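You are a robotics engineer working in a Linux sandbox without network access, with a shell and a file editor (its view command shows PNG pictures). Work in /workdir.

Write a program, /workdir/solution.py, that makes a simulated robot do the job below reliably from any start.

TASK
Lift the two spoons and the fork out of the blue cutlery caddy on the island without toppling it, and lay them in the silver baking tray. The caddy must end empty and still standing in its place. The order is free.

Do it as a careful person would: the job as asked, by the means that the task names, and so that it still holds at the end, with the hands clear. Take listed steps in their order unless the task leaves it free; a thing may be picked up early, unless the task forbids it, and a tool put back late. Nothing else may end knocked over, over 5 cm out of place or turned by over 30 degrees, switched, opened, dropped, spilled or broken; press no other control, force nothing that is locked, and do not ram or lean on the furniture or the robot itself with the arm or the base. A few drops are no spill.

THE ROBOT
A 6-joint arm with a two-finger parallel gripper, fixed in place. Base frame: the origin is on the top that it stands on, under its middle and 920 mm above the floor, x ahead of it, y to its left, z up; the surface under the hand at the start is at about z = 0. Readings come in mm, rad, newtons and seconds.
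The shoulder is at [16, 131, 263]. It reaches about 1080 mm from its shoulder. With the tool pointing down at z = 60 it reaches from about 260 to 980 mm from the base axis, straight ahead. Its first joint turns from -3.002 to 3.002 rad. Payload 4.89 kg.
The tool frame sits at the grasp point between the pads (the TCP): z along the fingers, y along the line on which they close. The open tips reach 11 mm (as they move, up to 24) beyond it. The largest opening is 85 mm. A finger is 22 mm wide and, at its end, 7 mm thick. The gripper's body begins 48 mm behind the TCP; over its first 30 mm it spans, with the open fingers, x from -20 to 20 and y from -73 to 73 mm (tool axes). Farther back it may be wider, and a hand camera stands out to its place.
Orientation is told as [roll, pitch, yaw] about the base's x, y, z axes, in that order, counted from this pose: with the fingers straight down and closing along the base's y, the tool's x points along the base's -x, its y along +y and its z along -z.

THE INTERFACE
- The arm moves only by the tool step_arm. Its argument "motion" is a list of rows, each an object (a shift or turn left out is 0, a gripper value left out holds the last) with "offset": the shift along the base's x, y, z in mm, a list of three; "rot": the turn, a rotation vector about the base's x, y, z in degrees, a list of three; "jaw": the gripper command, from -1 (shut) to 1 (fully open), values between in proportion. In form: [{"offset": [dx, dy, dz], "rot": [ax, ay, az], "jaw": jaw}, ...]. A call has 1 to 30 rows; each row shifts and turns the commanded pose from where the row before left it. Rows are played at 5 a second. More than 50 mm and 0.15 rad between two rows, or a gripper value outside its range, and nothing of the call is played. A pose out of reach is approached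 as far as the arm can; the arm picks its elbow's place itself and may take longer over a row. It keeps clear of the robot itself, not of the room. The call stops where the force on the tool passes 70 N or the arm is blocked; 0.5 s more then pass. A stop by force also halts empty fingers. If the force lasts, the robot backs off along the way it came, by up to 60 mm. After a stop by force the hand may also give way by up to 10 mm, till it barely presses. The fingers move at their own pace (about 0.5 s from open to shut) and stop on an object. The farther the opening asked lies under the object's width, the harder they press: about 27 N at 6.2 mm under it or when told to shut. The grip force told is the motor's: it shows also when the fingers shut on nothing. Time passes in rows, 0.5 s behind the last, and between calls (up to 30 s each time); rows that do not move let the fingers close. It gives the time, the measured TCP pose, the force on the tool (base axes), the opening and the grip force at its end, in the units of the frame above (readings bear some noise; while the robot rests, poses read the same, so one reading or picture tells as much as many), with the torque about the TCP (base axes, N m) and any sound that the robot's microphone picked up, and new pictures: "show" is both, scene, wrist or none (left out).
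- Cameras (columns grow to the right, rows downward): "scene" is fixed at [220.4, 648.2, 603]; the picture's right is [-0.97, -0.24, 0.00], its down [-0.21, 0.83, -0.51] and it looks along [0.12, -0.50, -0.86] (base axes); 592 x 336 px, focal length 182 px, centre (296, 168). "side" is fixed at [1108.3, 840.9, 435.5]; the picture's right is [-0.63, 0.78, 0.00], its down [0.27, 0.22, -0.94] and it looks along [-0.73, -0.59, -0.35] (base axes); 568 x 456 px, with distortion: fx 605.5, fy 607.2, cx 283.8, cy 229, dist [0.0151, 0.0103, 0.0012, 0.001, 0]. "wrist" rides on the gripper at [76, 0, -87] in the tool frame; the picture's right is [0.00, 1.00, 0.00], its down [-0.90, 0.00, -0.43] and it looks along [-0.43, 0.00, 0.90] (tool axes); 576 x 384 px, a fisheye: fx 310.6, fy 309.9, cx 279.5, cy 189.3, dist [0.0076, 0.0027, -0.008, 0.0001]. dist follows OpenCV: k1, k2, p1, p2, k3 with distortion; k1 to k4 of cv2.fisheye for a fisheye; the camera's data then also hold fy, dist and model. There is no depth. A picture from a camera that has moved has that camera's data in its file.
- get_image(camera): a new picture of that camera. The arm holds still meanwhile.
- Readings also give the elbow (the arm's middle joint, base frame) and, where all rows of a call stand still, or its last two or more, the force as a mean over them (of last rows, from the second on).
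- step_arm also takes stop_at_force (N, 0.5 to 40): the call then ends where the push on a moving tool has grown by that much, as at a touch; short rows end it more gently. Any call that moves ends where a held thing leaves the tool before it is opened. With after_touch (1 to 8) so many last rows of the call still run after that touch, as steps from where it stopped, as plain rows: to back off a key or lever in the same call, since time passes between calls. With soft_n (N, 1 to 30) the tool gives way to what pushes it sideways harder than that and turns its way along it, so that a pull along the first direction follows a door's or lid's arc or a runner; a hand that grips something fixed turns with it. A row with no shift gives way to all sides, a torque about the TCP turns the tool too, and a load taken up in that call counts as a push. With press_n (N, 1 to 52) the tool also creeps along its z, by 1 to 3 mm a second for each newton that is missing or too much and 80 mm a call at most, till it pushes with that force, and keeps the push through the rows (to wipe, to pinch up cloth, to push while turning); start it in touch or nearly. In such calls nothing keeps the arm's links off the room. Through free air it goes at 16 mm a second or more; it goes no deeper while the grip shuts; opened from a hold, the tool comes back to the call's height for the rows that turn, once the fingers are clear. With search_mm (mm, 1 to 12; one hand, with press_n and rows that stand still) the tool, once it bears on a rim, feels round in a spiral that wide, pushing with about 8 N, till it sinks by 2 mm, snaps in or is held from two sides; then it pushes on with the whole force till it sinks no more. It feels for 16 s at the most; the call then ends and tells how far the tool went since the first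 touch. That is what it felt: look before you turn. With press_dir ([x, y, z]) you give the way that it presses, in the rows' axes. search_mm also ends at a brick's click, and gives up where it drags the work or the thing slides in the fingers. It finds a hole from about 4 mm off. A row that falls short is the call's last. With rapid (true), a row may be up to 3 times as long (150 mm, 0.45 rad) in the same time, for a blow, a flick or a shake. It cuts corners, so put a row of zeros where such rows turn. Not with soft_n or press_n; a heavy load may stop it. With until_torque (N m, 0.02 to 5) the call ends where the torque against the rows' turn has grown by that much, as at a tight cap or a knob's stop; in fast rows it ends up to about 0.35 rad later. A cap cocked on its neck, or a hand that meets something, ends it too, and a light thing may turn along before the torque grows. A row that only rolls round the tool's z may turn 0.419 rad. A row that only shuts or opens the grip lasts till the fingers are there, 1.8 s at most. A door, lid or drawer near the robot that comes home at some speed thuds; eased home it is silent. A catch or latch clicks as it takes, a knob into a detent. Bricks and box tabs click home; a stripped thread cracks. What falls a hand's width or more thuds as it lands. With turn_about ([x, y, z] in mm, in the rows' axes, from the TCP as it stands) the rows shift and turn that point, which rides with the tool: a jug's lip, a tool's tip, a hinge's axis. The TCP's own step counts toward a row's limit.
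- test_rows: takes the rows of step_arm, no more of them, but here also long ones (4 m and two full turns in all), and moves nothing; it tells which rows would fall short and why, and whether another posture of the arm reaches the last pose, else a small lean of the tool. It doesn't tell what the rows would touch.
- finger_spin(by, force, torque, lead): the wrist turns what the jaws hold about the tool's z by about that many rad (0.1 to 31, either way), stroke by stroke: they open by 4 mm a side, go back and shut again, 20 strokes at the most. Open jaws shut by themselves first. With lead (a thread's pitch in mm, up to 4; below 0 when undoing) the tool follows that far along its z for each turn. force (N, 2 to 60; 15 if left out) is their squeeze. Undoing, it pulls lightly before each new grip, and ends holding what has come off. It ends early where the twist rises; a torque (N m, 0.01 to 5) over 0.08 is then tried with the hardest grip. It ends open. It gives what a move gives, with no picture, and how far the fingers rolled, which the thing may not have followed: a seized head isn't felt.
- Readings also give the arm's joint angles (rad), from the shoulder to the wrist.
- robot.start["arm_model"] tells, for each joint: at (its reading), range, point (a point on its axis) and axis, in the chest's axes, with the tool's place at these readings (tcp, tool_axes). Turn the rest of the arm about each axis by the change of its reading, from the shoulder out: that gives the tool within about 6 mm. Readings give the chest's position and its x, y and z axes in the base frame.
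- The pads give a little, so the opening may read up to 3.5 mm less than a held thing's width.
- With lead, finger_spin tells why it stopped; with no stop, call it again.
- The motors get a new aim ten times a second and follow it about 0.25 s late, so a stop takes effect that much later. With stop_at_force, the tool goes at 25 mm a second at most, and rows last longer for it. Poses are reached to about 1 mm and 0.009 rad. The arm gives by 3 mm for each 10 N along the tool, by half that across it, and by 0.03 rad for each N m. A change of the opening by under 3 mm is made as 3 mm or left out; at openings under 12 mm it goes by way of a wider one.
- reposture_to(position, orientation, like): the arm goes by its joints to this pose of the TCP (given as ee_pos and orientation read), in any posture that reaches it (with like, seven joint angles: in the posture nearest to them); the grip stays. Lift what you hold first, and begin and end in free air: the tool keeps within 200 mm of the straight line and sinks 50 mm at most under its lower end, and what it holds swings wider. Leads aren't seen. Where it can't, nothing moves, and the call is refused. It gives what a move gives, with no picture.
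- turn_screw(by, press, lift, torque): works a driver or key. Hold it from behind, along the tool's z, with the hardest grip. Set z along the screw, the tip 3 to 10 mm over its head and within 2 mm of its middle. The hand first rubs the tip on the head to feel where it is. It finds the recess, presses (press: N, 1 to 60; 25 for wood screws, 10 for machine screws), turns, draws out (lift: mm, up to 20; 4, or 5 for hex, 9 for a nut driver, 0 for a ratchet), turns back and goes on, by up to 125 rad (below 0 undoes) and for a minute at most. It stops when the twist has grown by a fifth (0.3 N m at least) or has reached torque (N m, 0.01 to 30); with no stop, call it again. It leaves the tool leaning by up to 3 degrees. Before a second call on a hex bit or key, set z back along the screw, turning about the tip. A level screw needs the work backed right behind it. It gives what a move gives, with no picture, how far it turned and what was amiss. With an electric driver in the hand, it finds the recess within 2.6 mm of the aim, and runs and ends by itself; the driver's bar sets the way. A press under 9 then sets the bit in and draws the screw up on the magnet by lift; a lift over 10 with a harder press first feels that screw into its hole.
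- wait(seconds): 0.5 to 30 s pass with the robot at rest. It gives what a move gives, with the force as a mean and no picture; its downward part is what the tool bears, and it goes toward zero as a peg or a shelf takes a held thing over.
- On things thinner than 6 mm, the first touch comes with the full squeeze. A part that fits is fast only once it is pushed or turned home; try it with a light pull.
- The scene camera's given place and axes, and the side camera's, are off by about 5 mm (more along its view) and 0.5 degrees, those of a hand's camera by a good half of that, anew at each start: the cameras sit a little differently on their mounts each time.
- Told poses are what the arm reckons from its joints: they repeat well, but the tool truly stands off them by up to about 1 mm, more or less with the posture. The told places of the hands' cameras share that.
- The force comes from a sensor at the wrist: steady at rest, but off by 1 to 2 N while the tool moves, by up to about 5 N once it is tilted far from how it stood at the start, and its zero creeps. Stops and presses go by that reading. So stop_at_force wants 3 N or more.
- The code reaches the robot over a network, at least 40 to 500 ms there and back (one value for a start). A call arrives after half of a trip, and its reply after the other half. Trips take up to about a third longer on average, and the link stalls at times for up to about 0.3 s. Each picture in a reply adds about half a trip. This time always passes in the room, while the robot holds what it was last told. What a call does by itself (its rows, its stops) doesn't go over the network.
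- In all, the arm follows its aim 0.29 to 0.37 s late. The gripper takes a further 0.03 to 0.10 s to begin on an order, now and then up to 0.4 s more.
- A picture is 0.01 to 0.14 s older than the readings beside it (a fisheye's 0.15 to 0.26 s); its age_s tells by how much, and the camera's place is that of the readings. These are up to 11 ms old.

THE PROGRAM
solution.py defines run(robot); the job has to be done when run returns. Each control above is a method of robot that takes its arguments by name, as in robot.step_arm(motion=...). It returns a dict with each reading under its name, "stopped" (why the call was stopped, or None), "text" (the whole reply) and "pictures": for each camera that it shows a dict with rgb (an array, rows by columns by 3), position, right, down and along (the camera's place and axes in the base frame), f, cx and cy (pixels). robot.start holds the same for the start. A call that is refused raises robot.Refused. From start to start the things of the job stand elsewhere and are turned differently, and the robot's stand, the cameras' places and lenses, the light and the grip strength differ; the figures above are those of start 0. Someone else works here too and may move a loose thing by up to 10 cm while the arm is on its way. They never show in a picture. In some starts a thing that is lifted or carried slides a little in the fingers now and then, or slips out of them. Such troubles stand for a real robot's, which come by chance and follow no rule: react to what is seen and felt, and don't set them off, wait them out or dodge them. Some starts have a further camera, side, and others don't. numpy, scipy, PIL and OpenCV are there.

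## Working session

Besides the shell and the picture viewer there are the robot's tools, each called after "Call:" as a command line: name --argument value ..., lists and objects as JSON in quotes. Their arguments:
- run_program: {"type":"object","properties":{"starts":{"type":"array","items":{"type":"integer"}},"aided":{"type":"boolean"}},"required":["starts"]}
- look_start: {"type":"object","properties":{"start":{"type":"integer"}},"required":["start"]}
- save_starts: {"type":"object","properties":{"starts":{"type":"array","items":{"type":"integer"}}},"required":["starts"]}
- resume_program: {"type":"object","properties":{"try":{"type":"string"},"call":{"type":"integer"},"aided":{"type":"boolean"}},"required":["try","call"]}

Start 0 reads:
t: 0.0
ee_pos: [459.4, 275.9, 270.3]
orientation: [0.0, 0.0, 0.0]
force: [0.0, 0.0, 0.0]
wrist_torque: [0.0, 0.0, 0.0]
width: 85.3
finger_force: 0.0
joint angles: [0.325, 0.038, 0.0, 1.997, 2.035, 1.571, 0.325]
elbow: [73.1, 11.9, 688.1]
chest position: [-0.1, -0.1, 262.9]
chest axes: [[1.0, 0.0, 0.0], [0.0, 1.0, 0.0], [0.0, 0.0, 1.0]]
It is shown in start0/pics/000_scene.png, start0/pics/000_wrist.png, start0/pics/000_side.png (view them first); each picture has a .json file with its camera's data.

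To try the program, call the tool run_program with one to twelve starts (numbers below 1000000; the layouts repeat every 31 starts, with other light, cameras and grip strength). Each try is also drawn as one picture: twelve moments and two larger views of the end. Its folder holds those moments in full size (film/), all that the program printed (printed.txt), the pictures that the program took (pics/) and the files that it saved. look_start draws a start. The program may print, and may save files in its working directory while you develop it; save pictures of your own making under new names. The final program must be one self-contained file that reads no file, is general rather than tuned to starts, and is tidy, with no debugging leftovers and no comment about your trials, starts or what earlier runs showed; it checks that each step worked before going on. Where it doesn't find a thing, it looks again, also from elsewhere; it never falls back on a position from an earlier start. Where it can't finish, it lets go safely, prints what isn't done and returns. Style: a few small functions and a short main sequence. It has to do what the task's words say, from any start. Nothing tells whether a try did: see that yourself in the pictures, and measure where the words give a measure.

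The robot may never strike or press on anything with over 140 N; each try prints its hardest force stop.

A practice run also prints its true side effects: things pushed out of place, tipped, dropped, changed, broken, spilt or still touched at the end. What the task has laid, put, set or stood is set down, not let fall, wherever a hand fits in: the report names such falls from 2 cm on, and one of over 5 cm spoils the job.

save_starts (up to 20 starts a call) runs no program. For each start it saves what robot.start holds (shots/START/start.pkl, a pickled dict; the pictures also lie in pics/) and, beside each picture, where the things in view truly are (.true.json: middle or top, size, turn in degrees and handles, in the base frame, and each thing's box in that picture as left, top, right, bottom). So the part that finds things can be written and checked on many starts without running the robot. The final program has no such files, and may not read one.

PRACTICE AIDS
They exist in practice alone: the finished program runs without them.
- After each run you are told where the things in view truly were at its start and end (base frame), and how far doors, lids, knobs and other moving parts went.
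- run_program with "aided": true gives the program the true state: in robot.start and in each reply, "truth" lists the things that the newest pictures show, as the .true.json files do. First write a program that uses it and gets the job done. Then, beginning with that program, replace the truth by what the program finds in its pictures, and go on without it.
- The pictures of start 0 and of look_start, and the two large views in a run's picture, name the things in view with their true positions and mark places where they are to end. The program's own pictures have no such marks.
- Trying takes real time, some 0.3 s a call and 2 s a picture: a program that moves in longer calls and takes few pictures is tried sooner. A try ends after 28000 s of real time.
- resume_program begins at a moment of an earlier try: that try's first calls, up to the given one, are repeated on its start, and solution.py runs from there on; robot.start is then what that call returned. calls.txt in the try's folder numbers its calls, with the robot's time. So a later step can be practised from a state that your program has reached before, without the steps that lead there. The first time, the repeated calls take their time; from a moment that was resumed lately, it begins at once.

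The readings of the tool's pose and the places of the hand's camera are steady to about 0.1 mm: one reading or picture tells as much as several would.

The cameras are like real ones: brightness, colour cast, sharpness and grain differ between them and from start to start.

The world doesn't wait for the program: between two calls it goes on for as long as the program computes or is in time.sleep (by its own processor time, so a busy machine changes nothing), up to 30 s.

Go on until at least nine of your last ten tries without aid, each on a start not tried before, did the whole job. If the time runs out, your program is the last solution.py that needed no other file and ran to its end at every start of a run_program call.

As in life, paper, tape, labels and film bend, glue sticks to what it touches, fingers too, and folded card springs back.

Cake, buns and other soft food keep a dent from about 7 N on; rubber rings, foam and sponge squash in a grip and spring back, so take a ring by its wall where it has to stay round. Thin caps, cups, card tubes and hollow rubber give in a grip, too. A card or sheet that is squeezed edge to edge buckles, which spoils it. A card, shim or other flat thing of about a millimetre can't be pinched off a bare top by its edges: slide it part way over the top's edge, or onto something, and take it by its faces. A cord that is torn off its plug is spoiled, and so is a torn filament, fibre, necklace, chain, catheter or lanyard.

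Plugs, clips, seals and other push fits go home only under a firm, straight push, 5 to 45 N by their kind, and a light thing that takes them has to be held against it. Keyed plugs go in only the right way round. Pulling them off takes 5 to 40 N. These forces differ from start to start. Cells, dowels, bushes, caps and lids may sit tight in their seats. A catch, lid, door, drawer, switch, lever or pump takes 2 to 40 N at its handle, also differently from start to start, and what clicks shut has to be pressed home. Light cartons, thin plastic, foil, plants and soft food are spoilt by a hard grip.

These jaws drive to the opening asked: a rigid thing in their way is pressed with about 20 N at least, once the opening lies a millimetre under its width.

```bash
cd /workdir; ls -laR . | head -50; cat start0/pics/*.json; nproc; free -g; python3 -c "import sys,cv2,numpy,scipy;print(sys.version,cv2.__version__,numpy.__version__,scipy.__version__)"; pip list 2>/dev/null
```

```text
.:
total 16
drwxr-xr-x  4 agent agent 4096 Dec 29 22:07 .
drwxr-xr-x 22 root  root  4096 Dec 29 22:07 ..
drwxr-xr-x  2 agent agent 4096 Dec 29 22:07 pics
drwxr-xr-x  3 agent agent 4096 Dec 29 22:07 start0

./pics:
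total 8
drwxr-xr-x 2 agent agent 4096 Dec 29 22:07 .
drwxr-xr-x 4 agent agent 4096 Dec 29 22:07 ..

./start0:
total 12
drwxr-xr-x 3 agent agent 4096 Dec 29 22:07 .
drwxr-xr-x 4 agent agent 4096 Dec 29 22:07 ..
drwxr-xr-x 2 agent agent 4096 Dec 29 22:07 pics

./start0/pics:
total 1048
drwxr-xr-x 2 agent agent   4096 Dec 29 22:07 .
drwxr-xr-x 3 agent agent   4096 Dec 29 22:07 ..
-rw-r--r-- 1 agent agent    195 Jan  1  1970 000_scene.json
-rw-r--r-- 1 agent agent 342980 Jan  1  1970 000_scene.png
-rw-r--r-- 1 agent agent    271 Jan  1  1970 000_side.json
-rw-r--r-- 1 agent agent 385638 Jan  1  1970 000_side.png
-rw-r--r-- 1 agent agent    267 Jan  1  1970 000_wrist.json
-rw-r--r-- 1 agent agent 319444 Jan  1  1970 000_wrist.png
{"position": [220.4, 648.2, 603.0], "right": [-0.9703, -0.2419, 0.0], "down": [-0.208, 0.8343, -0.5106], "along": [0.1235, -0.4954, -0.8598], "f": 182.0, "cx": 296.0, "cy": 168.0, "age_s": 0.107}{"position": [1108.3, 840.9, 435.5], "right": [-0.6297, 0.7768, 0.0], "down": [0.2742, 0.2223, -0.9356], "along": [-0.7268, -0.5892, -0.353], "f": 605.5, "cx": 283.8, "cy": 229.0, "fy": 607.2, "dist": [0.0151, 0.0103, 0.0012, 0.001, 0], "model": "radial", "age_s": 0.096}{"position": [383.2, 276.2, 356.5], "right": [-0.0008, 1.0, 0.0003], "down": [0.9025, 0.0006, 0.4308], "along": [0.4308, 0.0006, -0.9025], "f": 310.6, "cx": 279.5, "cy": 189.3, "fy": 309.9, "dist": [0.0076, 0.0027, -0.008, 0.0001], "model": "fisheye", "age_s": 0.172}2
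               total        used        free      shared  buff/cache   available
Mem:               3           0           3           0           0           3
Swap:              0           0           0
3.13.15 (main, Aug  5 2026, 12:25:43) [GCC 15.3.0] 4.12.0 2.3.5 1.16.1
```

View /workdir/start0/pics/000_scene.png

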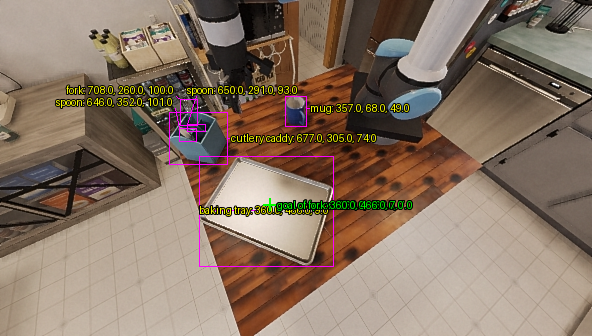

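View /workdir/start0/pics/000_wrist.png

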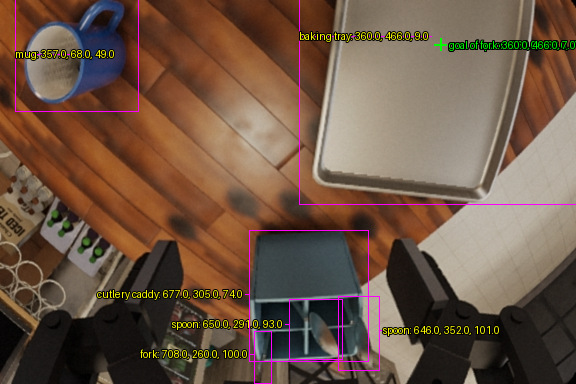

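View /workdir/start0/pics/000_side.png

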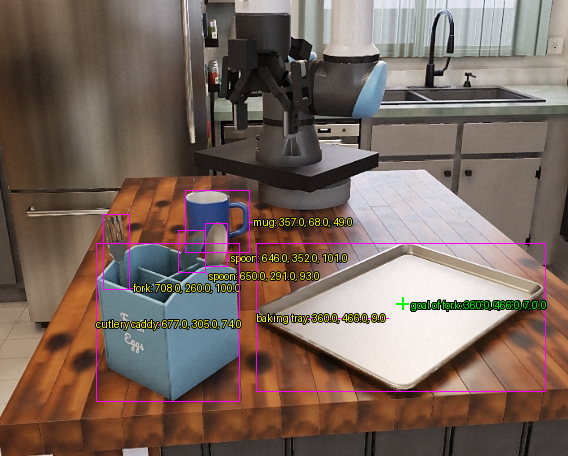

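Call:
save_starts --starts '[0,1,2,3,4,5,6,7,8,9,10,11,12,13,14,15,16,17,18,19]'

```text
shots/0: start.pkl, pics/000_scene.true.json, pics/000_wrist.true.json, pics/000_side.true.json
shots/1: start.pkl, pics/000_scene.true.json, pics/000_wrist.true.json, pics/000_side.true.json
shots/2: start.pkl, pics/000_scene.true.json, pics/000_wrist.true.json, pics/000_side.true.json
shots/3: start.pkl, pics/000_scene.true.json, pics/000_wrist.true.json, pics/000_side.true.json
start 4: the simulator could not run this start; take another
shots/5: start.pkl, pics/000_scene.true.json, pics/000_wrist.true.json, pics/000_side.true.json
shots/6: start.pkl, pics/000_scene.true.json, pics/000_wrist.true.json, pics/000_side.true.json
shots/7: start.pkl, pics/000_scene.true.json, pics/000_wrist.true.json, pics/000_side.true.json
shots/8: start.pkl, pics/000_scene.true.json, pics/000_wrist.true.json, pics/000_side.true.json
shots/9: start.pkl, pics/000_scene.true.json, pics/000_wrist.true.json, pics/000_side.true.json
shots/10: start.pkl, pics/000_scene.true.json, pics/000_wrist.true.json, pics/000_side.true.json
shots/11: start.pkl, pics/000_scene.true.json, pics/000_wrist.true.json, pics/000_side.true.json
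shots/12: start.pkl, pics/000_scene.true.json, pics/000_wrist.true.json, pics/000_side.true.json
shots/13: start.pkl, pics/000_scene.true.json, pics/000_wrist.true.json, pics/000_side.true.json
shots/14: start.pkl, pics/000_scene.true.json, pics/000_wrist.true.json, pics/000_side.true.json
shots/15: start.pkl, pics/000_scene.true.json, pics/000_wrist.true.json, pics/000_side.true.json
shots/16: start.pkl, pics/000_scene.true.json, pics/000_wrist.true.json, pics/000_side.true.json
shots/17: start.pkl, pics/000_scene.true.json, pics/000_wrist.true.json, pics/000_side.true.json
shots/18: start.pkl, pics/000_scene.true.json, pics/000_wrist.true.json, pics/000_side.true.json
shots/19: start.pkl, pics/000_scene.true.json, pics/000_wrist.true.json, pics/000_side.true.json
```

```bash
cd /workdir; ls shots; ls shots/0 shots/0/pics; cat shots/0/pics/000_side.true.json; echo; python3 -c "
import pickle
d=pickle.load(open('shots/0/start.pkl','rb'))
for k,v in d.items():
    if k=='pictures':
        for c,p in v.items(): print(c,{a:(b if a!='rgb' else b.shape) for a,b in p.items()})
    else: print(k,repr(v))
"
```

```text
0
1
10
11
12
13
14
15
16
17
18
19
2
3
5
6
7
8
9
shots/0:
pics
start.pkl

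shots/0/pics:
000_scene.json
000_scene.png
000_scene.true.json
000_side.json
000_side.png
000_side.true.json
000_wrist.json
000_wrist.png
000_wrist.true.json
{"time_s": 0.0, "things": [{"name": "spoon", "centre": [646.0, 352.0, 101.0], "size": [191.0, 40.0, 8.0], "yaw": 93.0, "tilt": 94, "foot_top_z": [6.0, 196.0], "box": [205, 223, 227, 266]}, {"name": "baking tray", "centre": [360.0, 466.0, 9.0], "size": [390.0, 270.0, 18.0], "yaw": -6.0, "tilt": 0, "foot_top_z": [0.0, 18.0], "box": [256, 243, 545, 391]}, {"name": "spoon", "centre": [650.0, 291.0, 93.0], "size": [191.0, 40.0, 8.0], "yaw": 93.0, "tilt": 113, "foot_top_z": [4.0, 182.0], "box": [178, 230, 205, 272]}, {"name": "fork", "centre": [708.0, 260.0, 100.0], "size": [190.0, 25.0, 4.0], "yaw": -88.0, "tilt": 83, "foot_top_z": [6.0, 195.0], "box": [103, 214, 129, 289]}, {"name": "cutlery caddy", "centre": [677.0, 305.0, 74.0], "size": [120.0, 120.0, 148.0], "yaw": -177.0, "tilt": 0, "foot_top_z": [0.0, 148.0], "box": [96, 243, 239, 401]}, {"name": "mug", "centre": [357.0, 68.0, 49.0], "size": [119.0, 80.0, 97.0], "yaw": 135.0, "tilt": 0, "foot_top_z": [0.0, 97.0], "handles": [[320.0, 105.0, 55.0]], "box": [185, 190, 249, 252]}]}
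stopped None
text 't: 0.0\nee_pos: [459.4, 275.9, 270.3]\norientation: [0.0, 0.0, 0.0]\nforce: [0.0, 0.0, 0.0]\nwrist_torque: [0.0, 0.0, 0.0]\nwidth: 85.3\nfinger_force: 0.0\njoint angles: [0.325, 0.038, 0.0, 1.997, 2.035, 1.571, 0.325]\nelbow: [73.1, 11.9, 688.1]\nchest position: [-0.1, -0.1, 262.9]\nchest axes: [[1.0, 0.0, 0.0], [0.0, 1.0, 0.0], [0.0, 0.0, 1.0]]'
t 0.0
ee_pos [459.4, 275.9, 270.3]
orientation [0.0, 0.0, 0.0]
force [0.0, 0.0, 0.0]
wrist_torque [0.0, 0.0, 0.0]
width 85.3
finger_force 0.0
joint angles [0.325, 0.038, 0.0, 1.997, 2.035, 1.571, 0.325]
elbow [73.1, 11.9, 688.1]
chest position [-0.1, -0.1, 262.9]
chest axes [[1.0, 0.0, 0.0], [0.0, 1.0, 0.0], [0.0, 0.0, 1.0]]
scene {'position': array([220.4, 648.2, 603. ]), 'right': array([-0.9703, -0.2419,  0.    ]), 'down': array([-0.208 ,  0.8343, -0.5106]), 'along': array([ 0.1235, -0.4954, -0.8598]), 'f': 182.0, 'cx': 296.0, 'cy': 168.0, 'age_s': 0.107, 'rgb': (336, 592, 3)}
wrist {'position': array([383.2, 276.2, 356.5]), 'right': array([-8.e-04,  1.e+00,  3.e-04]), 'down': array([9.025e-01, 6.000e-04, 4.308e-01]), 'along': array([ 4.308e-01,  6.000e-04, -9.025e-01]), 'f': 310.6, 'cx': 279.5, 'cy': 189.3, 'fy': 309.9, 'dist': array([ 0.0076,  0.0027, -0.008 ,  0.0001]), 'model': 'fisheye', 'age_s': 0.172, 'rgb': (384, 576, 3)}
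side {'position': array([1108.3,  840.9,  435.5]), 'right': array([-0.6297,  0.7768,  0.    ]), 'down': array([ 0.2742,  0.2223, -0.9356]), 'along': array([-0.7268, -0.5892, -0.353 ]), 'f': 605.5, 'cx': 283.8, 'cy': 229.0, 'fy': 607.2, 'dist': array([0.0151, 0.0103, 0.0012, 0.001 , 0.    ]), 'model': 'radial', 'age_s': 0.096, 'rgb': (456, 568, 3)}
arm_model {'at': [0.32481, 0.03787, 0.0, 1.99683, 2.03436, 1.57045, 0.32428], 'range': [[-2.96706, 2.96706], [-1.65806, 1.95477], [0.0, 0.0], [0.03491, 2.86234], [-1.15192, 4.76475], [-2.96706, 2.96706], [-3.05433, 3.05433]], 'point': [[60.0, 0.0, 0.0], [16.0, 130.8, 0.0], [16.0, 130.8, 0.0], [73.0, 11.8, 424.7], [405.3, 123.6, 249.3], [364.7, 244.0, 249.3], [459.5, 275.9, 149.3]], 'axis': [[0.0, 0.0, 1.0], [-0.3191, 0.9477, 0.0], [0.0, 0.0, 0.0], [-0.3191, 0.9477, 0.0], [0.3191, -0.9477, 0.0], [-0.9477, -0.3191, 0.0004], [-0.0005, 0.0002, -1.0]], 'slides': [False, False, False, False, False, False, False], 'tcp': [459.4, 275.9, 7.3], 'tool_axes': [[-1.0, -0.0004, 0.0005], [-0.0004, 1.0, 0.0002], [-0.0005, 0.0002, -1.0]]}
```

Call:
save_starts --starts '[20,21,22,23,24,25,26,27,28,29,30,35]'

```text
shots/20: start.pkl, pics/000_scene.true.json, pics/000_wrist.true.json, pics/000_side.true.json
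shots/21: start.pkl, pics/000_scene.true.json, pics/000_wrist.true.json, pics/000_side.true.json
shots/22: start.pkl, pics/000_scene.true.json, pics/000_wrist.true.json, pics/000_side.true.json
shots/23: start.pkl, pics/000_scene.true.json, pics/000_wrist.true.json, pics/000_side.true.json
shots/24: start.pkl, pics/000_scene.true.json, pics/000_wrist.true.json, pics/000_side.true.json
shots/25: start.pkl, pics/000_scene.true.json, pics/000_wrist.true.json, pics/000_side.true.json
shots/26: start.pkl, pics/000_scene.true.json, pics/000_wrist.true.json, pics/000_side.true.json
shots/27: start.pkl, pics/000_scene.true.json, pics/000_wrist.true.json, pics/000_side.true.json
shots/28: start.pkl, pics/000_scene.true.json, pics/000_wrist.true.json, pics/000_side.true.json
shots/29: start.pkl, pics/000_scene.true.json, pics/000_wrist.true.json, pics/000_side.true.json
shots/30: start.pkl, pics/000_scene.true.json, pics/000_wrist.true.json, pics/000_side.true.json
start 35: the simulator could not run this start; take another
```

```bash
cd /workdir; cat > summ.py <<'E'
import pickle,json,glob,os
import numpy as np
for s in sorted(int(x) for x in os.listdir('shots')):
    d=pickle.load(open(f'shots/{s}/start.pkl','rb'))
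    T={}
    for f in glob.glob(f'shots/{s}/pics/*.true.json'):
        for t in json.load(open(f))['things']:
            T[(t['name'],tuple(t['centre']))]=t
    cams=[k for k in d if isinstance(d[k],dict) and 'rgb' in d[k]]
    print(s,d['ee_pos'],d['orientation'],cams,[ (d[c]['rgb'].shape[:2],round(d[c]['f']),d[c].get('model')) for c in cams], d['chest position'], d['arm_model']['point'][1])
    for k in sorted(T):
        t=T[k]; print('    ',t['name'],t['centre'],t['size'],t['yaw'],t['tilt'],t['foot_top_z'])
E
python3 summ.py
```

```text
0 [459.4, 275.9, 270.3] [0.0, 0.0, 0.0] [] [] [-0.1, -0.1, 262.9] [16.0, 130.8, 0.0]
     baking tray [360.0, 466.0, 9.0] [390.0, 270.0, 18.0] -6.0 0 [0.0, 18.0]
     cutlery caddy [677.0, 305.0, 74.0] [120.0, 120.0, 148.0] -177.0 0 [0.0, 148.0]
     fork [708.0, 260.0, 100.0] [190.0, 25.0, 4.0] -88.0 83 [6.0, 195.0]
     mug [357.0, 68.0, 49.0] [119.0, 80.0, 97.0] 135.0 0 [0.0, 97.0]
     spoon [646.0, 352.0, 101.0] [191.0, 40.0, 8.0] 93.0 94 [6.0, 196.0]
     spoon [650.0, 291.0, 93.0] [191.0, 40.0, 8.0] 93.0 113 [4.0, 182.0]
1 [253.3, 458.5, 282.7] [0.0, 0.0, 0.0] [] [] [0.1, 0.1, 262.9] [-48.0, 85.9, 0.0]
     baking tray [235.0, 392.0, 9.0] [390.0, 270.0, 18.0] -139.0 0 [0.0, 18.0]
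     cutlery caddy [631.0, 352.0, 74.0] [120.0, 120.0, 148.0] -177.0 0 [0.0, 148.0]
     fork [662.0, 306.0, 100.0] [190.0, 25.0, 4.0] -88.0 83 [6.0, 195.0]
     mug [310.0, 114.0, 49.0] [119.0, 80.0, 97.0] 135.0 0 [0.0, 97.0]
     spoon [600.0, 399.0, 101.0] [191.0, 40.0, 8.0] 93.0 94 [6.0, 196.0]
     spoon [603.0, 337.0, 93.0] [191.0, 40.0, 8.0] 93.0 113 [4.0, 182.0]
2 [305.0, 382.0, 336.0] [0.0, 0.0, 0.002] [] [] [0.1, -0.1, 263.1] [-29.0, 105.5, 0.0]
     baking tray [231.0, 471.0, 9.0] [390.0, 270.0, 18.0] -66.0 0 [0.0, 18.0]
     cutlery caddy [598.0, 188.0, 74.0] [120.0, 120.0, 148.0] -177.0 0 [0.0, 148.0]
     fork [629.0, 142.0, 100.0] [190.0, 25.0, 4.0] -88.0 83 [6.0, 195.0]
     spoon [567.0, 235.0, 101.0] [191.0, 40.0, 8.0] 93.0 94 [6.0, 196.0]
     spoon [570.0, 173.0, 93.0] [191.0, 40.0, 8.0] 93.0 113 [4.0, 182.0]
3 [540.9, 255.0, 248.7] [0.0, 0.0, 0.002] [] [] [0.0, 0.0, 262.9] [27.3, 134.1, 0.0]
     baking tray [357.0, 494.0, 9.0] [390.0, 270.0, 18.0] 32.0 0 [0.0, 18.0]
     cutlery caddy [622.0, 212.0, 74.0] [120.0, 120.0, 148.0] -177.0 0 [0.0, 148.0]
     fork [653.0, 166.0, 100.0] [190.0, 25.0, 4.0] -88.0 83 [6.0, 195.0]
     mug [301.0, -26.0, 49.0] [119.0, 80.0, 97.0] 135.0 0 [0.0, 97.0]
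     spoon [591.0, 259.0, 101.0] [191.0, 40.0, 8.0] 93.0 94 [6.0, 196.0]
     spoon [595.0, 197.0, 93.0] [191.0, 40.0, 8.0] 93.0 113 [4.0, 182.0]
5 [277.1, 364.6, 287.2] [0.0, 0.002, 0.0] [] [] [-0.1, 0.1, 263.0] [-30.2, 104.5, 0.0]
     baking tray [132.0, 385.0, 9.0] [390.0, 270.0, 18.0] -103.0 0 [0.0, 18.0]
     cutlery caddy [650.0, 169.0, 74.0] [120.0, 120.0, 148.0] -177.0 0 [0.0, 148.0]
     fork [681.0, 123.0, 100.0] [190.0, 25.0, 4.0] -88.0 83 [6.0, 195.0]Traceback (most recent call last):
  File "/workdir/summ.py", line 12, in <module>
    t=T[k]; print('    ',t['name'],t['centre'],t['size'],t['yaw'],t['tilt'],t['foot_top_z'])
                                               ~^^^^^^^^
KeyError: 'size'
```

```bash
cd /workdir; cat > summ.py <<'E'
import pickle,json,glob,os
import numpy as np
for s in sorted(int(x) for x in os.listdir('shots')):
    d=pickle.load(open(f'shots/{s}/start.pkl','rb'))
    T={}
    for f in glob.glob(f'shots/{s}/pics/*.true.json'):
        for t in json.load(open(f))['things']:
            T[(t['name'],tuple(t.get('centre',[0,0,0])))]=t
    P=d['pictures'] if 'pictures' in d else d
    cams=[k for k in P if isinstance(P[k],dict) and 'rgb' in P[k]]
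    print(s,d['ee_pos'],[ (c,P[c]['rgb'].shape[:2],round(P[c]['f']),P[c].get('model')) for c in cams], 'scene@',P['scene']['position'])
    cad=[t for t in T.values() if t['name']=='cutlery caddy']
    c0=np.array(cad[0]['centre']) if cad else np.zeros(3)
    o=[]
    for k in sorted(T):
        t=T[k]
        if 'size' not in t: o.append(str(t)); continue
        if t['name'] in('spoon','fork'): o.append(f"{t['name']} {(np.array(t['centre'])-c0).astype(int).tolist()} y{t['yaw']:.0f} t{t['tilt']}")
        else: o.append(f"{t['name'][-5:]} {np.array(t['centre']).astype(int).tolist()} y{t['yaw']:.0f}")
    print('    ',' | '.join(o))
E
python3 summ.py; python3 -c "
import pickle
d=pickle.load(open('shots/0/start.pkl','rb'));print(list(d.keys()))"
```

```text
0 [459.4, 275.9, 270.3] [('scene', (336, 592), 182, None), ('wrist', (384, 576), 311, 'fisheye'), ('side', (456, 568), 606, 'radial')] scene@ [220.4 648.2 603. ]
      tray [360, 466, 9] y-6 | caddy [677, 305, 74] y-177 | fork [31, -45, 26] y-88 t83 | mug [357, 68, 49] y135 | spoon [-31, 47, 27] y93 t94 | spoon [-27, -14, 19] y93 t113
1 [253.3, 458.5, 282.7] [('scene', (336, 592), 206, None), ('wrist', (384, 576), 311, 'fisheye'), ('side', (456, 568), 606, 'radial')] scene@ [ 400.9 -496.7  605.4]
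      tray [235, 392, 9] y-139 | caddy [631, 352, 74] y-177 | fork [31, -46, 26] y-88 t83 | mug [310, 114, 49] y135 | spoon [-31, 47, 27] y93 t94 | spoon [-28, -15, 19] y93 t113
2 [305.0, 382.0, 336.0] [('scene', (336, 592), 277, None), ('wrist', (384, 576), 311, 'fisheye'), ('side', (456, 568), 509, 'radial')] scene@ [ 400.4 -497.1  604. ]
      tray [231, 471, 9] y-66 | caddy [598, 188, 74] y-177 | fork [31, -46, 26] y-88 t83 | spoon [-31, 47, 27] y93 t94 | spoon [-28, -15, 19] y93 t113
3 [540.9, 255.0, 248.7] [('scene', (336, 592), 255, None), ('wrist', (384, 576), 311, 'fisheye'), ('side', (456, 568), 606, 'radial')] scene@ [ 220.1 -497.3  603.8]
      tray [357, 494, 9] y32 | caddy [622, 212, 74] y-177 | fork [31, -46, 26] y-88 t83 | mug [301, -26, 49] y135 | spoon [-31, 47, 27] y93 t94 | spoon [-27, -15, 19] y93 t113
5 [277.1, 364.6, 287.2] [('scene', (336, 592), 266, None), ('wrist', (384, 576), 311, 'fisheye'), ('side', (456, 568), 606, 'radial')] scene@ [399.4 648.5 602.9]
      tray [132, 385, 9] y-103 | caddy [650, 169, 74] y-177 | fork [31, -46, 26] y-88 t83 | {'name': 'island top near drawer', 'centre': [270.0, 476.0, -130.0], 'handles': [[112.0, 634.0, -119.0]], 'moves': 'slides', 'axis': [-0.71, 0.71, 0.0], 'now': 0.0, 'shut_open': [0.0, 390.0]} | spoon [-31, 47, 27] y93 t94 | spoon [-28, -15, 19] y93 t113
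6 [39.5, 529.5, 318.0] [('scene', (336, 592), 180, None), ('wrist', (384, 576), 311, 'fisheye'), ('side', (456, 568), 606, 'radial')] scene@ [399.4 500.6 762.7]
      tray [269, 534, 9] y-16 | caddy [614, 369, 74] y-177 | fork [31, -46, 26] y-88 t83 | spoon [-31, 47, 27] y93 t94 | spoon [-28, -15, 19] y93 t113
7 [-166.4, 552.4, 250.0] [('scene', (336, 592), 225, None), ('wrist', (384, 576), 311, 'fisheye'), ('side', (456, 568), 578, 'radial')] scene@ [219.3 650.7 762.7]
      tray [51, 693, 9] y91 | caddy [340, 712, 74] y-132 | fork [55, -11, 26] y-43 t83 | spoon [-55, 11, 27] y138 t94 | spoon [-9, -30, 19] y138 t113
8 [110.6, 481.5, 303.4] [('scene', (336, 592), 180, None), ('wrist', (384, 576), 311, 'fisheye'), ('side', (456, 568), 574, 'radial')] scene@ [221.2 649.1 602.9]
      tray [110, 380, 9] y-23 | caddy [680, 269, 74] y-177 | fork [30, -46, 26] y-88 t83 | spoon [-31, 47, 27] y93 t94 | spoon [-28, -15, 19] y93 t113
9 [246.3, 453.6, 292.4] [('scene', (336, 592), 196, None), ('wrist', (384, 576), 311, 'fisheye'), ('side', (456, 568), 606, 'radial')] scene@ [ 51.6 650.2 602.8]
      tray [226, 514, 9] y24 | caddy [641, 412, 74] y-177 | fork [31, -46, 26] y-88 t83 | {'name': 'island top near drawer', 'centre': [306.0, 511.0, -130.0], 'handles': [[147.0, 669.0, -119.0]], 'moves': 'slides', 'axis': [-0.71, 0.71, 0.0], 'now': 0.0, 'shut_open': [0.0, 390.0], 'box': [287, 221, 307, 244]} | mug [321, 174, 49] y135 | spoon [-31, 47, 27] y93 t94 | spoon [-27, -15, 19] y93 t113
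10 [106.4, 456.4, 254.0] [('scene', (336, 592), 223, None), ('wrist', (384, 576), 311, 'fisheye'), ('side', (456, 568), 606, 'radial')] scene@ [  51.6 -647.7  603.9]
      tray [232, 324, 9] y-163 | caddy [728, 318, 74] y-177 | fork [30, -46, 26] y-88 t83 | spoon [-31, 46, 27] y93 t94 | spoon [-28, -15, 19] y93 t113
11 [637.6, -107.6, 313.3] [('scene', (336, 592), 272, None), ('wrist', (384, 576), 311, 'fisheye'), ('side', (456, 568), 606, 'radial')] scene@ [399.8 497.6 763.4]
      tray [379, 78, 9] y-23 | caddy [616, -340, 74] y138 | fork [-11, -54, 26] y-133 t83 | spoon [-30, 9, 19] y48 t113 | spoon [11, 55, 27] y48 t94
12 [458.7, 347.6, 274.0] [('scene', (336, 592), 272, None), ('wrist', (384, 576), 311, 'fisheye'), ('side', (456, 568), 499, 'radial')] scene@ [ 400.4 -646.5  605.2]
      tray [272, 566, 9] y-109 | caddy [641, 302, 74] y-177 | fork [31, -46, 26] y-88 t83 | mug [321, 64, 49] y135 | spoon [-31, 47, 27] y93 t94 | spoon [-27, -15, 19] y93 t113
13 [518.7, 180.0, 287.5] [('scene', (336, 592), 206, None), ('wrist', (384, 576), 311, 'fisheye'), ('side', (456, 568), 606, 'radial')] scene@ [399.5 647.8 603.3]
      tray [331, 342, 9] y-120 | caddy [745, -25, 74] y138 | fork [-11, -54, 26] y-133 t83 | mug [350, 34, 49] y90 | spoon [-30, 9, 19] y48 t113 | spoon [11, 55, 27] y48 t94
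14 [295.0, 500.8, 290.3] [('scene', (336, 592), 251, None), ('wrist', (384, 576), 311, 'fisheye'), ('side', (456, 568), 606, 'radial')] scene@ [400.  648.5 762.9]
      tray [31, 450, 9] y-147 | caddy [568, 486, 74] y-177 | fork [31, -46, 26] y-88 t83 | mug [247, 248, 49] y135 | spoon [-31, 47, 27] y93 t94 | spoon [-28, -15, 19] y93 t113
15 [354.7, 280.7, 308.4] [('scene', (336, 592), 180, None), ('wrist', (384, 576), 311, 'fisheye'), ('side', (456, 568), 606, 'radial')] scene@ [ 222.6 -648.2  604.4]
      tray [213, 534, 9] y-99 | caddy [686, 368, 74] y-177 | fork [31, -46, 26] y-88 t83 | mug [365, 130, 49] y135 | spoon [-31, 47, 27] y93 t94 | spoon [-28, -15, 19] y93 t113
16 [414.4, -152.2, 264.7] [('scene', (336, 592), 247, None), ('wrist', (384, 576), 311, 'fisheye'), ('side', (456, 568), 606, 'radial')] scene@ [221.7 648.  603.6]
      tray [294, 150, 9] y-102 | caddy [605, -290, 74] y138 | fork [-11, -54, 26] y-133 t83 | mug [210, -231, 49] y90 | spoon [-30, 9, 19] y48 t113 | spoon [11, 55, 27] y48 t94
17 [85.8, 433.0, 273.1] [('scene', (336, 592), 208, None), ('wrist', (384, 576), 311, 'fisheye'), ('side', (456, 568), 606, 'radial')] scene@ [ 400.1 -647.3  763.7]
      tray [267, 554, 9] y-23 | caddy [665, 388, 74] y-177 | fork [31, -46, 26] y-88 t83 | spoon [-31, 47, 27] y93 t94 | spoon [-27, -15, 19] y93 t113
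18 [452.5, -208.6, 287.8] [('scene', (336, 592), 205, None), ('wrist', (384, 576), 311, 'fisheye'), ('side', (456, 568), 606, 'radial')] scene@ [220.9 647.3 764.1]
      tray [264, -354, 9] y74 | caddy [590, 46, 74] y-132 | fork [54, -11, 26] y-43 t83 | mug [531, -349, 49] y180 | spoon [-55, 11, 27] y138 t94 | spoon [-9, -30, 19] y138 t113
19 [459.7, 156.6, 330.6] [('scene', (336, 592), 195, None), ('wrist', (384, 576), 311, 'fisheye'), ('side', (456, 568), 590, 'radial')] scene@ [  52.4 -498.2  604.1]
      tray [202, 404, 9] y6 | caddy [704, 223, 74] y-177 | fork [31, -45, 26] y-88 t83 | mug [384, -14, 49] y135 | spoon [-31, 47, 27] y93 t94 | spoon [-27, -15, 19] y93 t113
20 [441.0, 20.5, 261.2] [('scene', (336, 592), 180, None), ('wrist', (384, 576), 311, 'fisheye'), ('side', (456, 568), 606, 'radial')] scene@ [ 50.7 498.5 602.9]
      tray [182, 388, 9] y78 | caddy [636, 155, 74] y-177 | fork [31, -46, 26] y-88 t83 | mug [315, -83, 49] y135 | spoon [-31, 47, 27] y93 t94 | spoon [-28, -15, 19] y93 t113
21 [554.0, -82.3, 273.8] [('scene', (336, 592), 195, None), ('wrist', (384, 576), 311, 'fisheye'), ('side', (456, 568), 606, 'radial')] scene@ [221.4 498.7 603.1]
      tray [418, 513, 9] y39 | caddy [736, 255, 74] y-177 | fork [31, -46, 26] y-88 t83 | mug [415, 17, 49] y135 | spoon [-31, 47, 27] y93 t94 | spoon [-28, -15, 19] y93 t113
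22 [541.3, 214.7, 291.5] [('scene', (336, 592), 206, None), ('wrist', (384, 576), 311, 'fisheye'), ('side', (456, 568), 606, 'radial')] scene@ [ 51.8 499.2 603.2]
      tray [287, 288, 9] y16 | caddy [676, -90, 74] y138 | fork [-11, -54, 26] y-133 t83 | mug [281, -31, 49] y90 | spoon [-30, 9, 19] y48 t113 | spoon [11, 55, 27] y48 t94
23 [472.9, 89.9, 347.9] [('scene', (336, 592), 181, None), ('wrist', (384, 576), 311, 'fisheye'), ('side', (456, 568), 606, 'radial')] scene@ [ 397.9 -647.2  605.3]
      tray [291, 419, 9] y-135 | caddy [611, 201, 74] y-177 | fork [31, -46, 26] y-88 t83 | mug [290, -37, 49] y135 | spoon [-31, 47, 27] y93 t94 | spoon [-28, -15, 19] y93 t113
24 [242.3, -516.4, 348.6] [('scene', (336, 592), 180, None), ('wrist', (384, 576), 311, 'fisheye'), ('side', (456, 568), 606, 'radial')] scene@ [ 399.3 -498.7  762.8]
      tray [504, -306, 9] y-30 | caddy [337, -646, 74] y93 | fork [-46, -31, 26] y-178 t83 | mug [99, -326, 49] y45 | spoon [-15, 27, 19] y3 t113 | spoon [46, 31, 27] y3 t94
25 [452.4, 272.4, 314.7] [('scene', (336, 592), 183, None), ('wrist', (384, 576), 311, 'fisheye'), ('side', (456, 568), 606, 'radial')] scene@ [ 50.8 648.1 603.2]
      tray [82, 448, 9] y147 | caddy [666, 388, 74] y-177 | fork [31, -46, 26] y-88 t83 | mug [345, 150, 49] y135 | spoon [-31, 46, 27] y93 t94 | spoon [-28, -15, 19] y93 t113
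26 [427.4, 178.2, 253.3] [('scene', (336, 592), 225, None), ('wrist', (384, 576), 311, 'fisheye'), ('side', (456, 568), 552, 'radial')] scene@ [ 51.9 649.2 603.1]
      tray [323, 569, 9] y-34 | caddy [622, 282, 74] y-177 | fork [30, -46, 26] y-88 t83 | mug [301, 44, 49] y135 | spoon [-31, 47, 27] y93 t94 | spoon [-28, -15, 19] y93 t113
27 [332.0, 424.5, 348.7] [('scene', (336, 592), 180, None), ('wrist', (384, 576), 311, 'fisheye'), ('side', (456, 568), 606, 'radial')] scene@ [222.  649.5 603.1]
      tray [348, 615, 9] y86 | caddy [629, 424, 74] y-177 | fork [31, -46, 26] y-88 t83 | mug [309, 186, 49] y135 | spoon [-31, 47, 27] y93 t94 | spoon [-27, -15, 19] y93 t113
28 [561.4, 201.5, 294.5] [('scene', (336, 592), 218, None), ('wrist', (384, 576), 311, 'fisheye'), ('side', (456, 568), 606, 'radial')] scene@ [ 51.4 648.5 763.2]
      tray [252, 522, 9] y-144 | caddy [629, 354, 74] y-177 | fork [31, -46, 26] y-88 t83 | mug [309, 116, 49] y135 | spoon [-31, 46, 27] y93 t94 | spoon [-27, -15, 19] y93 t113
29 [133.1, 487.5, 297.6] [('scene', (336, 592), 216, None), ('wrist', (384, 576), 311, 'fisheye'), ('side', (456, 568), 538, 'radial')] scene@ [  49.3 -647.1  604.2]
      tray [254, 326, 9] y36 | caddy [758, 348, 74] y-177 | fork [31, -46, 26] y-88 t83 | spoon [-31, 47, 27] y93 t94 | spoon [-28, -15, 19] y93 t113
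30 [-3.3, 637.4, 289.8] [('scene', (336, 592), 210, None), ('wrist', (384, 576), 311, 'fisheye'), ('side', (456, 568), 606, 'radial')] scene@ [ 400.1 -496.5  605.3]
      tray [252, 631, 9] y-152 | caddy [675, 379, 74] y-177 | fork [30, -46, 26] y-88 t83 | spoon [-31, 47, 27] y93 t94 | spoon [-28, -15, 19] y93 t113
['stopped', 'text', 't', 'ee_pos', 'orientation', 'force', 'wrist_torque', 'width', 'finger_force', 'joint angles', 'elbow', 'chest position', 'chest axes', 'pictures', 'arm_model']
```

```bash
cd /workdir; cat > mont.py <<'E'
import sys,cv2,numpy as np
def mont(files,cols,out,scale=1.0,labels=None):
    ims=[cv2.imread(f) if isinstance(f,str) else f for f in files]
    h=max(i.shape[0] for i in ims); w=max(i.shape[1] for i in ims)
    rows=(len(ims)+cols-1)//cols
    M=np.zeros((rows*h,cols*w,3),np.uint8)
    for k,i in enumerate(ims):
        i=i.copy()
        if labels: cv2.putText(i,str(labels[k]),(4,18),0,0.6,(0,255,255),2)
        r,c=divmod(k,cols); M[r*h:r*h+i.shape[0],c*w:c*w+i.shape[1]]=i
    if scale!=1: M=cv2.resize(M,None,fx=scale,fy=scale,interpolation=cv2.INTER_AREA if scale<1 else cv2.INTER_CUBIC)
    cv2.imwrite(out,M)
if __name__=='__main__':
    out,cols,scale=sys.argv[1],int(sys.argv[2]),float(sys.argv[3])
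    mont(sys.argv[4:],cols,out,scale,[f[-28:] for f in sys.argv[4:]])
E
mkdir -p v; python3 mont.py v/a.png 4 0.8 $(for s in 1 2 3 5 6 7 8 9 10 11 12 13 14 15 16 17; do echo shots/$s/pics/000_scene.png; done)
python3 mont.py v/b.png 4 0.8 $(for s in 1 2 3 5 6 7 8 9 10 11 12 13 14 15 16 17; do echo shots/$s/pics/000_wrist.png; done)
```

```text
(no output)
```

View /workdir/v/a.png

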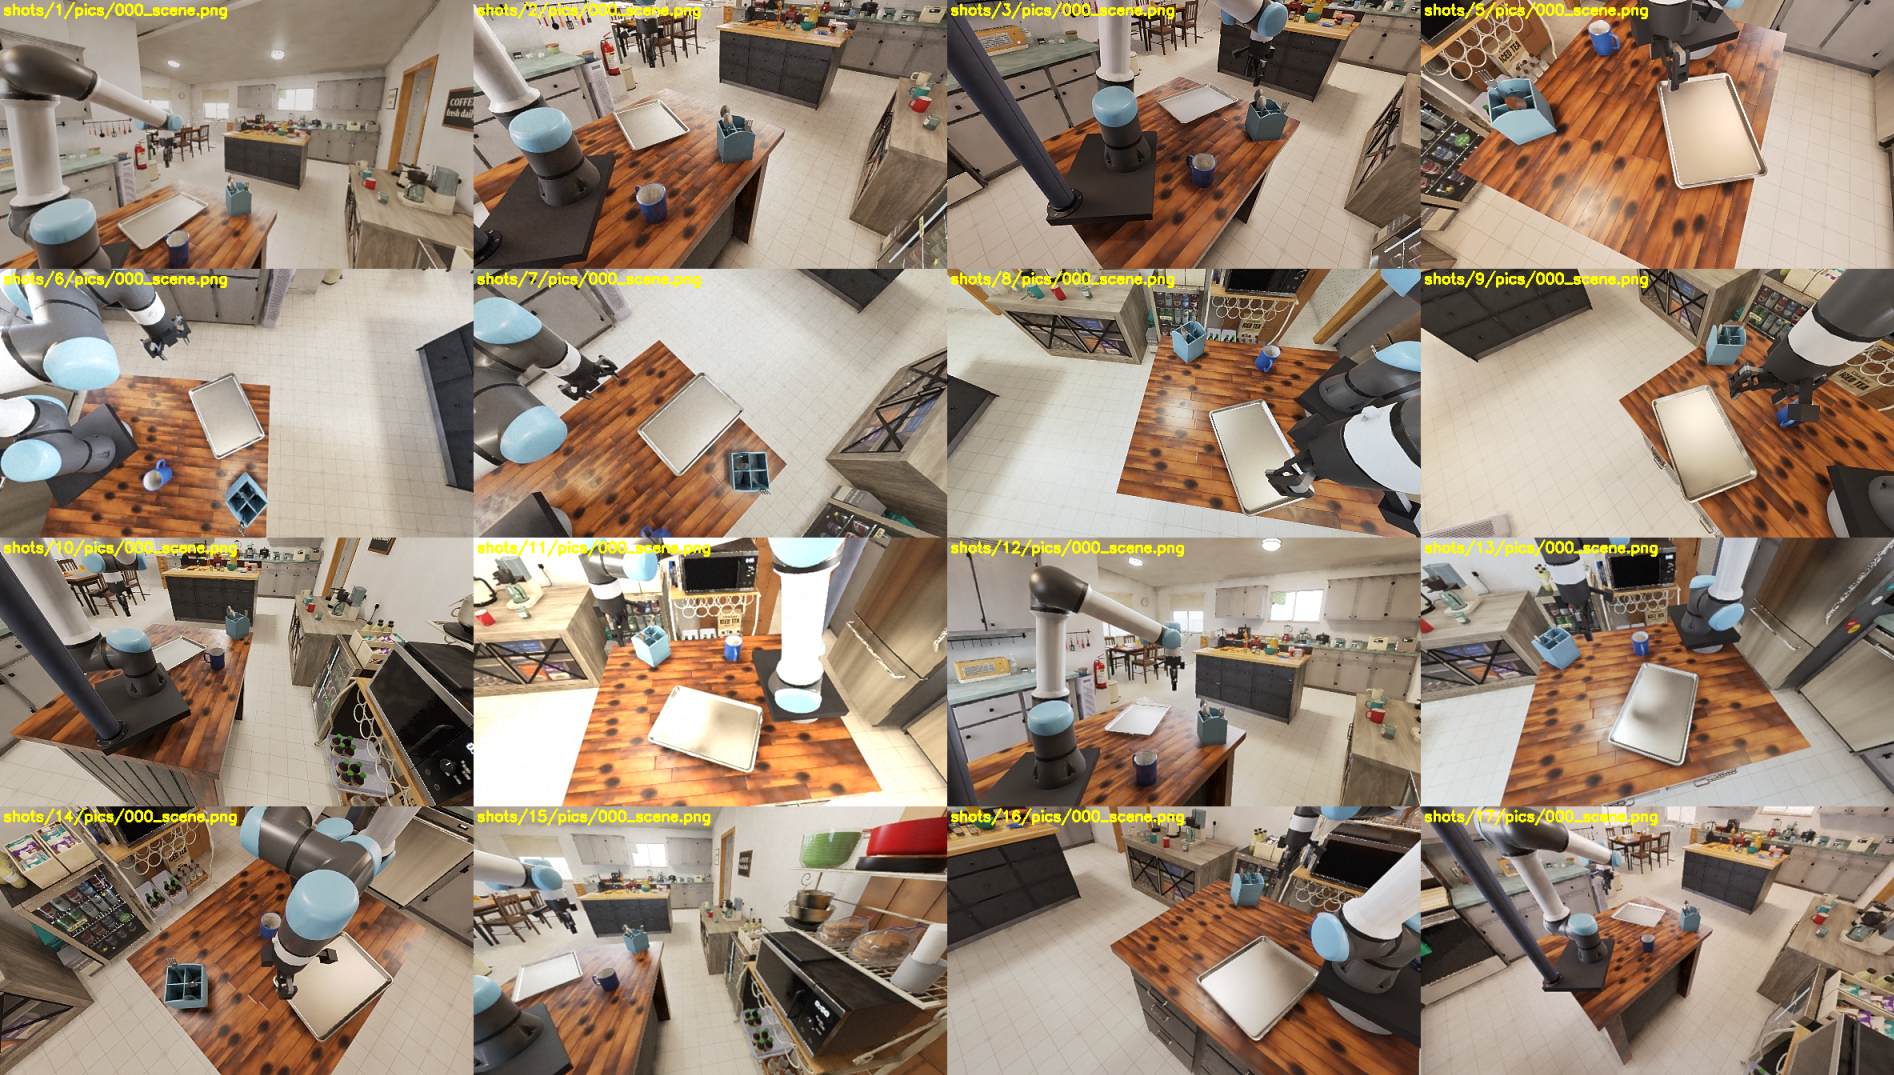

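View /workdir/v/b.png

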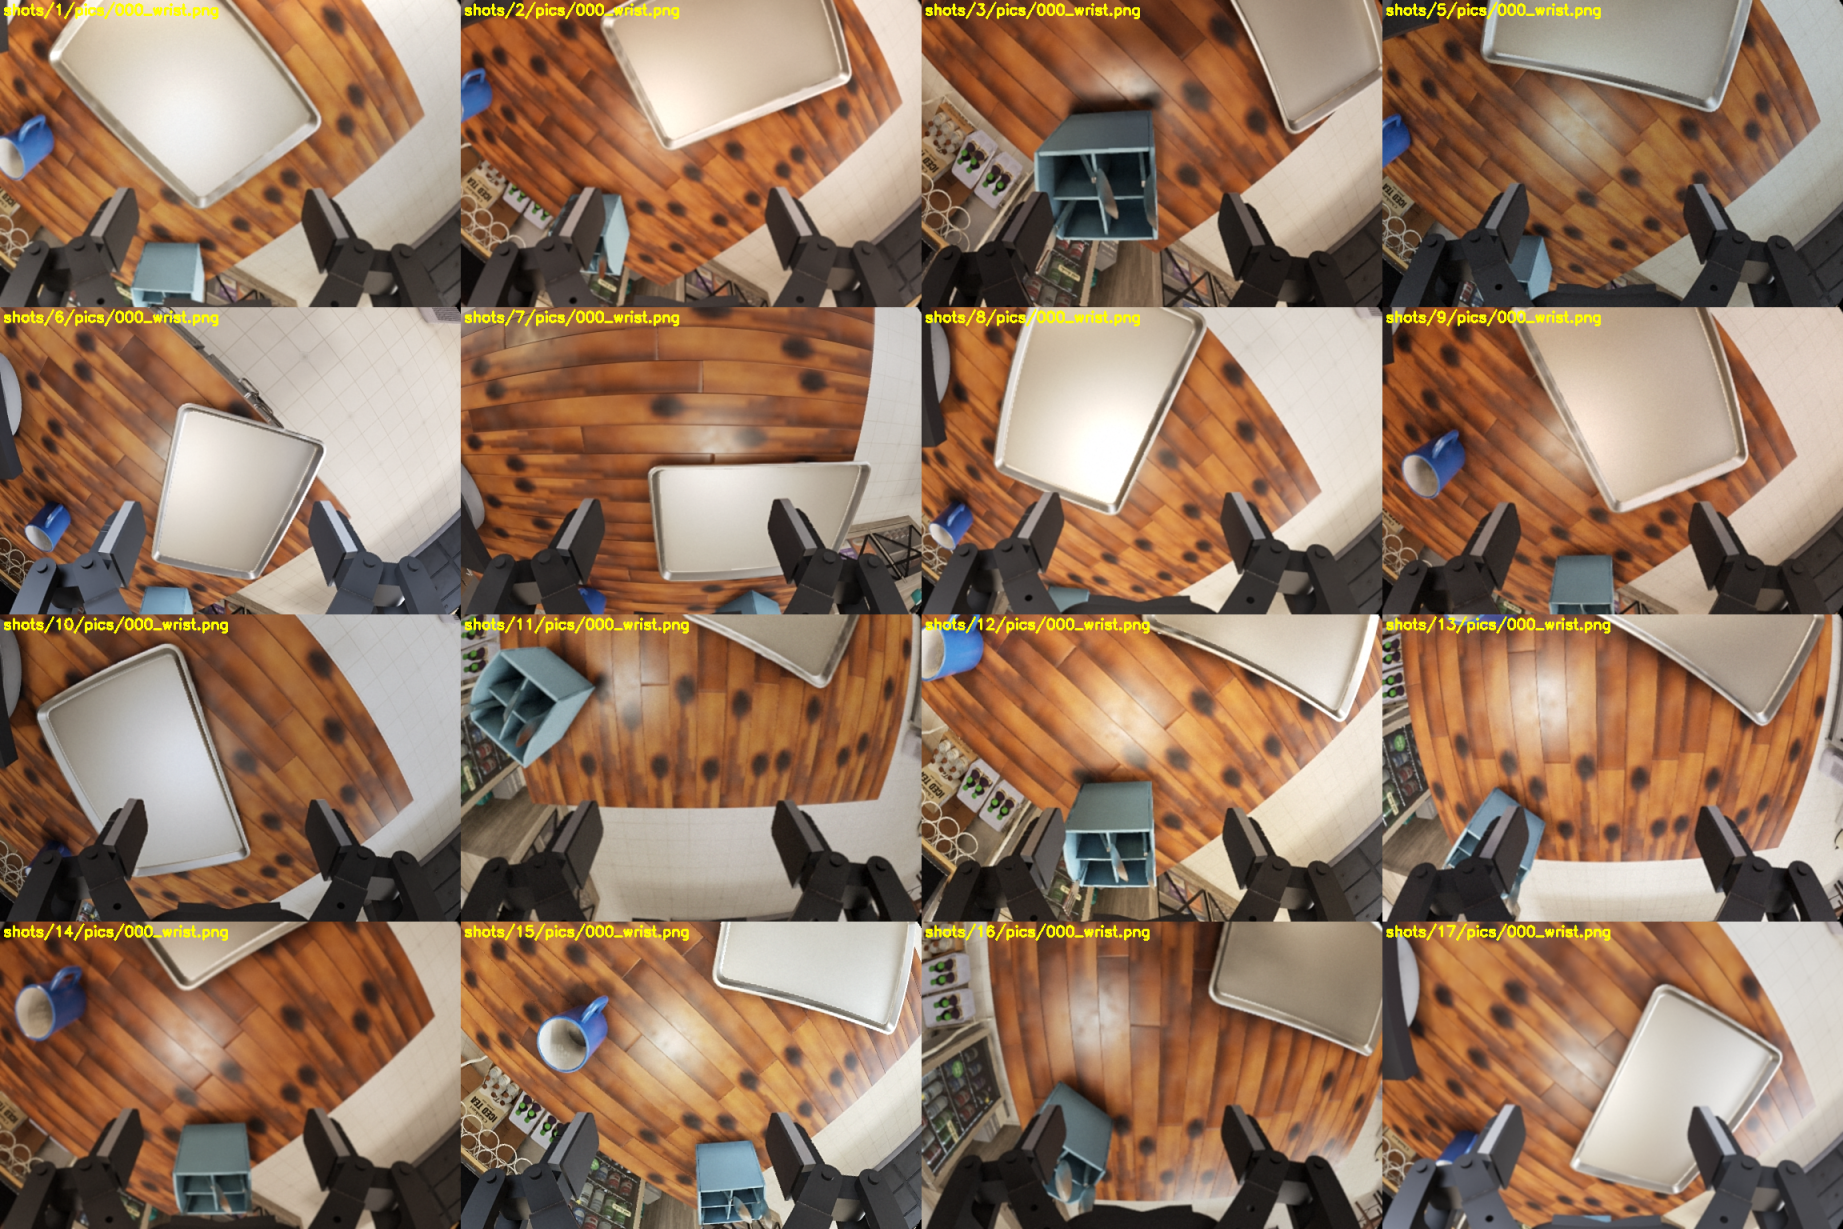

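```bash
cd /workdir; cat > solution.py <<'E'
import numpy as np, pickle
from scipy.spatial.transform import Rotation as Rot
R0=np.diag([-1.,1,-1])
def pose(r): return np.array(r['ee_pos'],float), Rot.from_euler('xyz',r['orientation']).as_matrix()@R0
def toolR(yaw,tilt): return Rot.from_euler('z',yaw,degrees=True).as_matrix()@Rot.from_euler('y',-tilt,degrees=True).as_matrix()@R0
class A:
    def __init__(s,robot): s.robot=robot; s.r=robot.start
    def move(s,p,R,jaw=None,show=None,**kw):
        p0,Ra=pose(s.r); d=np.array(p)-p0; w=Rot.from_matrix(R@Ra.T).as_rotvec()
        n=int(max(1,np.ceil(np.linalg.norm(d)/45),np.ceil(np.linalg.norm(w)/0.14)))
        row={'offset':(d/n).tolist(),'rot':np.degrees(w/n).tolist()}
        if jaw is not None: row['jaw']=jaw
        while n>0:
            k=min(n,30); n-=k
            s.r=s.robot.step_arm(motion=[row]*k,**({'show':show} if show and not n else {}),**kw)
        p1,R1=pose(s.r)
        print('move',np.round(p),'err',np.round(p1-p,1),round(np.degrees(Rot.from_matrix(R@R1.T).magnitude()),2),s.r['stopped'],s.r['t'],s.r['joint angles'],s.r['force'])
        return s.r
def run(robot):
    a=A(robot)
    T=robot.start['truth']
    print(T)
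    things=T['things'] if isinstance(T,dict) else T
    cad=[t for t in things if t['name']=='cutlery caddy'][0]
    c=np.array(cad['centre']); y0=cad['yaw']+180
    shots=[]
    p,R=pose(a.r); a.move([p[0],p[1],350],R)
    def look(yaw,tilt,dist,z=160):
        R=toolR(yaw,tilt); along=R@np.array([-.43,0,.9]); along/=np.linalg.norm(along)
        tgt=np.array([c[0],c[1],z])-R@np.array([-.9,0,-.43])*-25
        p=tgt-along*dist-R@np.array([76,0,-87.])
        r=a.move(p,R,jaw=1,show='wrist')
        print(r['text'])
        g=robot.get_image(camera='wrist')
        shots.append((yaw,tilt,dist,r['pictures']['wrist'],g['pictures']['wrist'],r.get('truth')))
    for yaw,tilt,d in [(0,-25,260),(0,0,230),(0,20,230),(0,40,250),(-45,20,230),(-90,0,230),(-90,20,230),(-90,40,250),(-45,0,230),(45,0,230),(45,20,230),(90,0,230),(90,20,230),(90,40,250),(135,0,230),(180,0,230)]:
        look(y0+yaw,tilt,d)
    pickle.dump(shots,open('shots.pkl','wb'))
E
```

```text
(no output)
```

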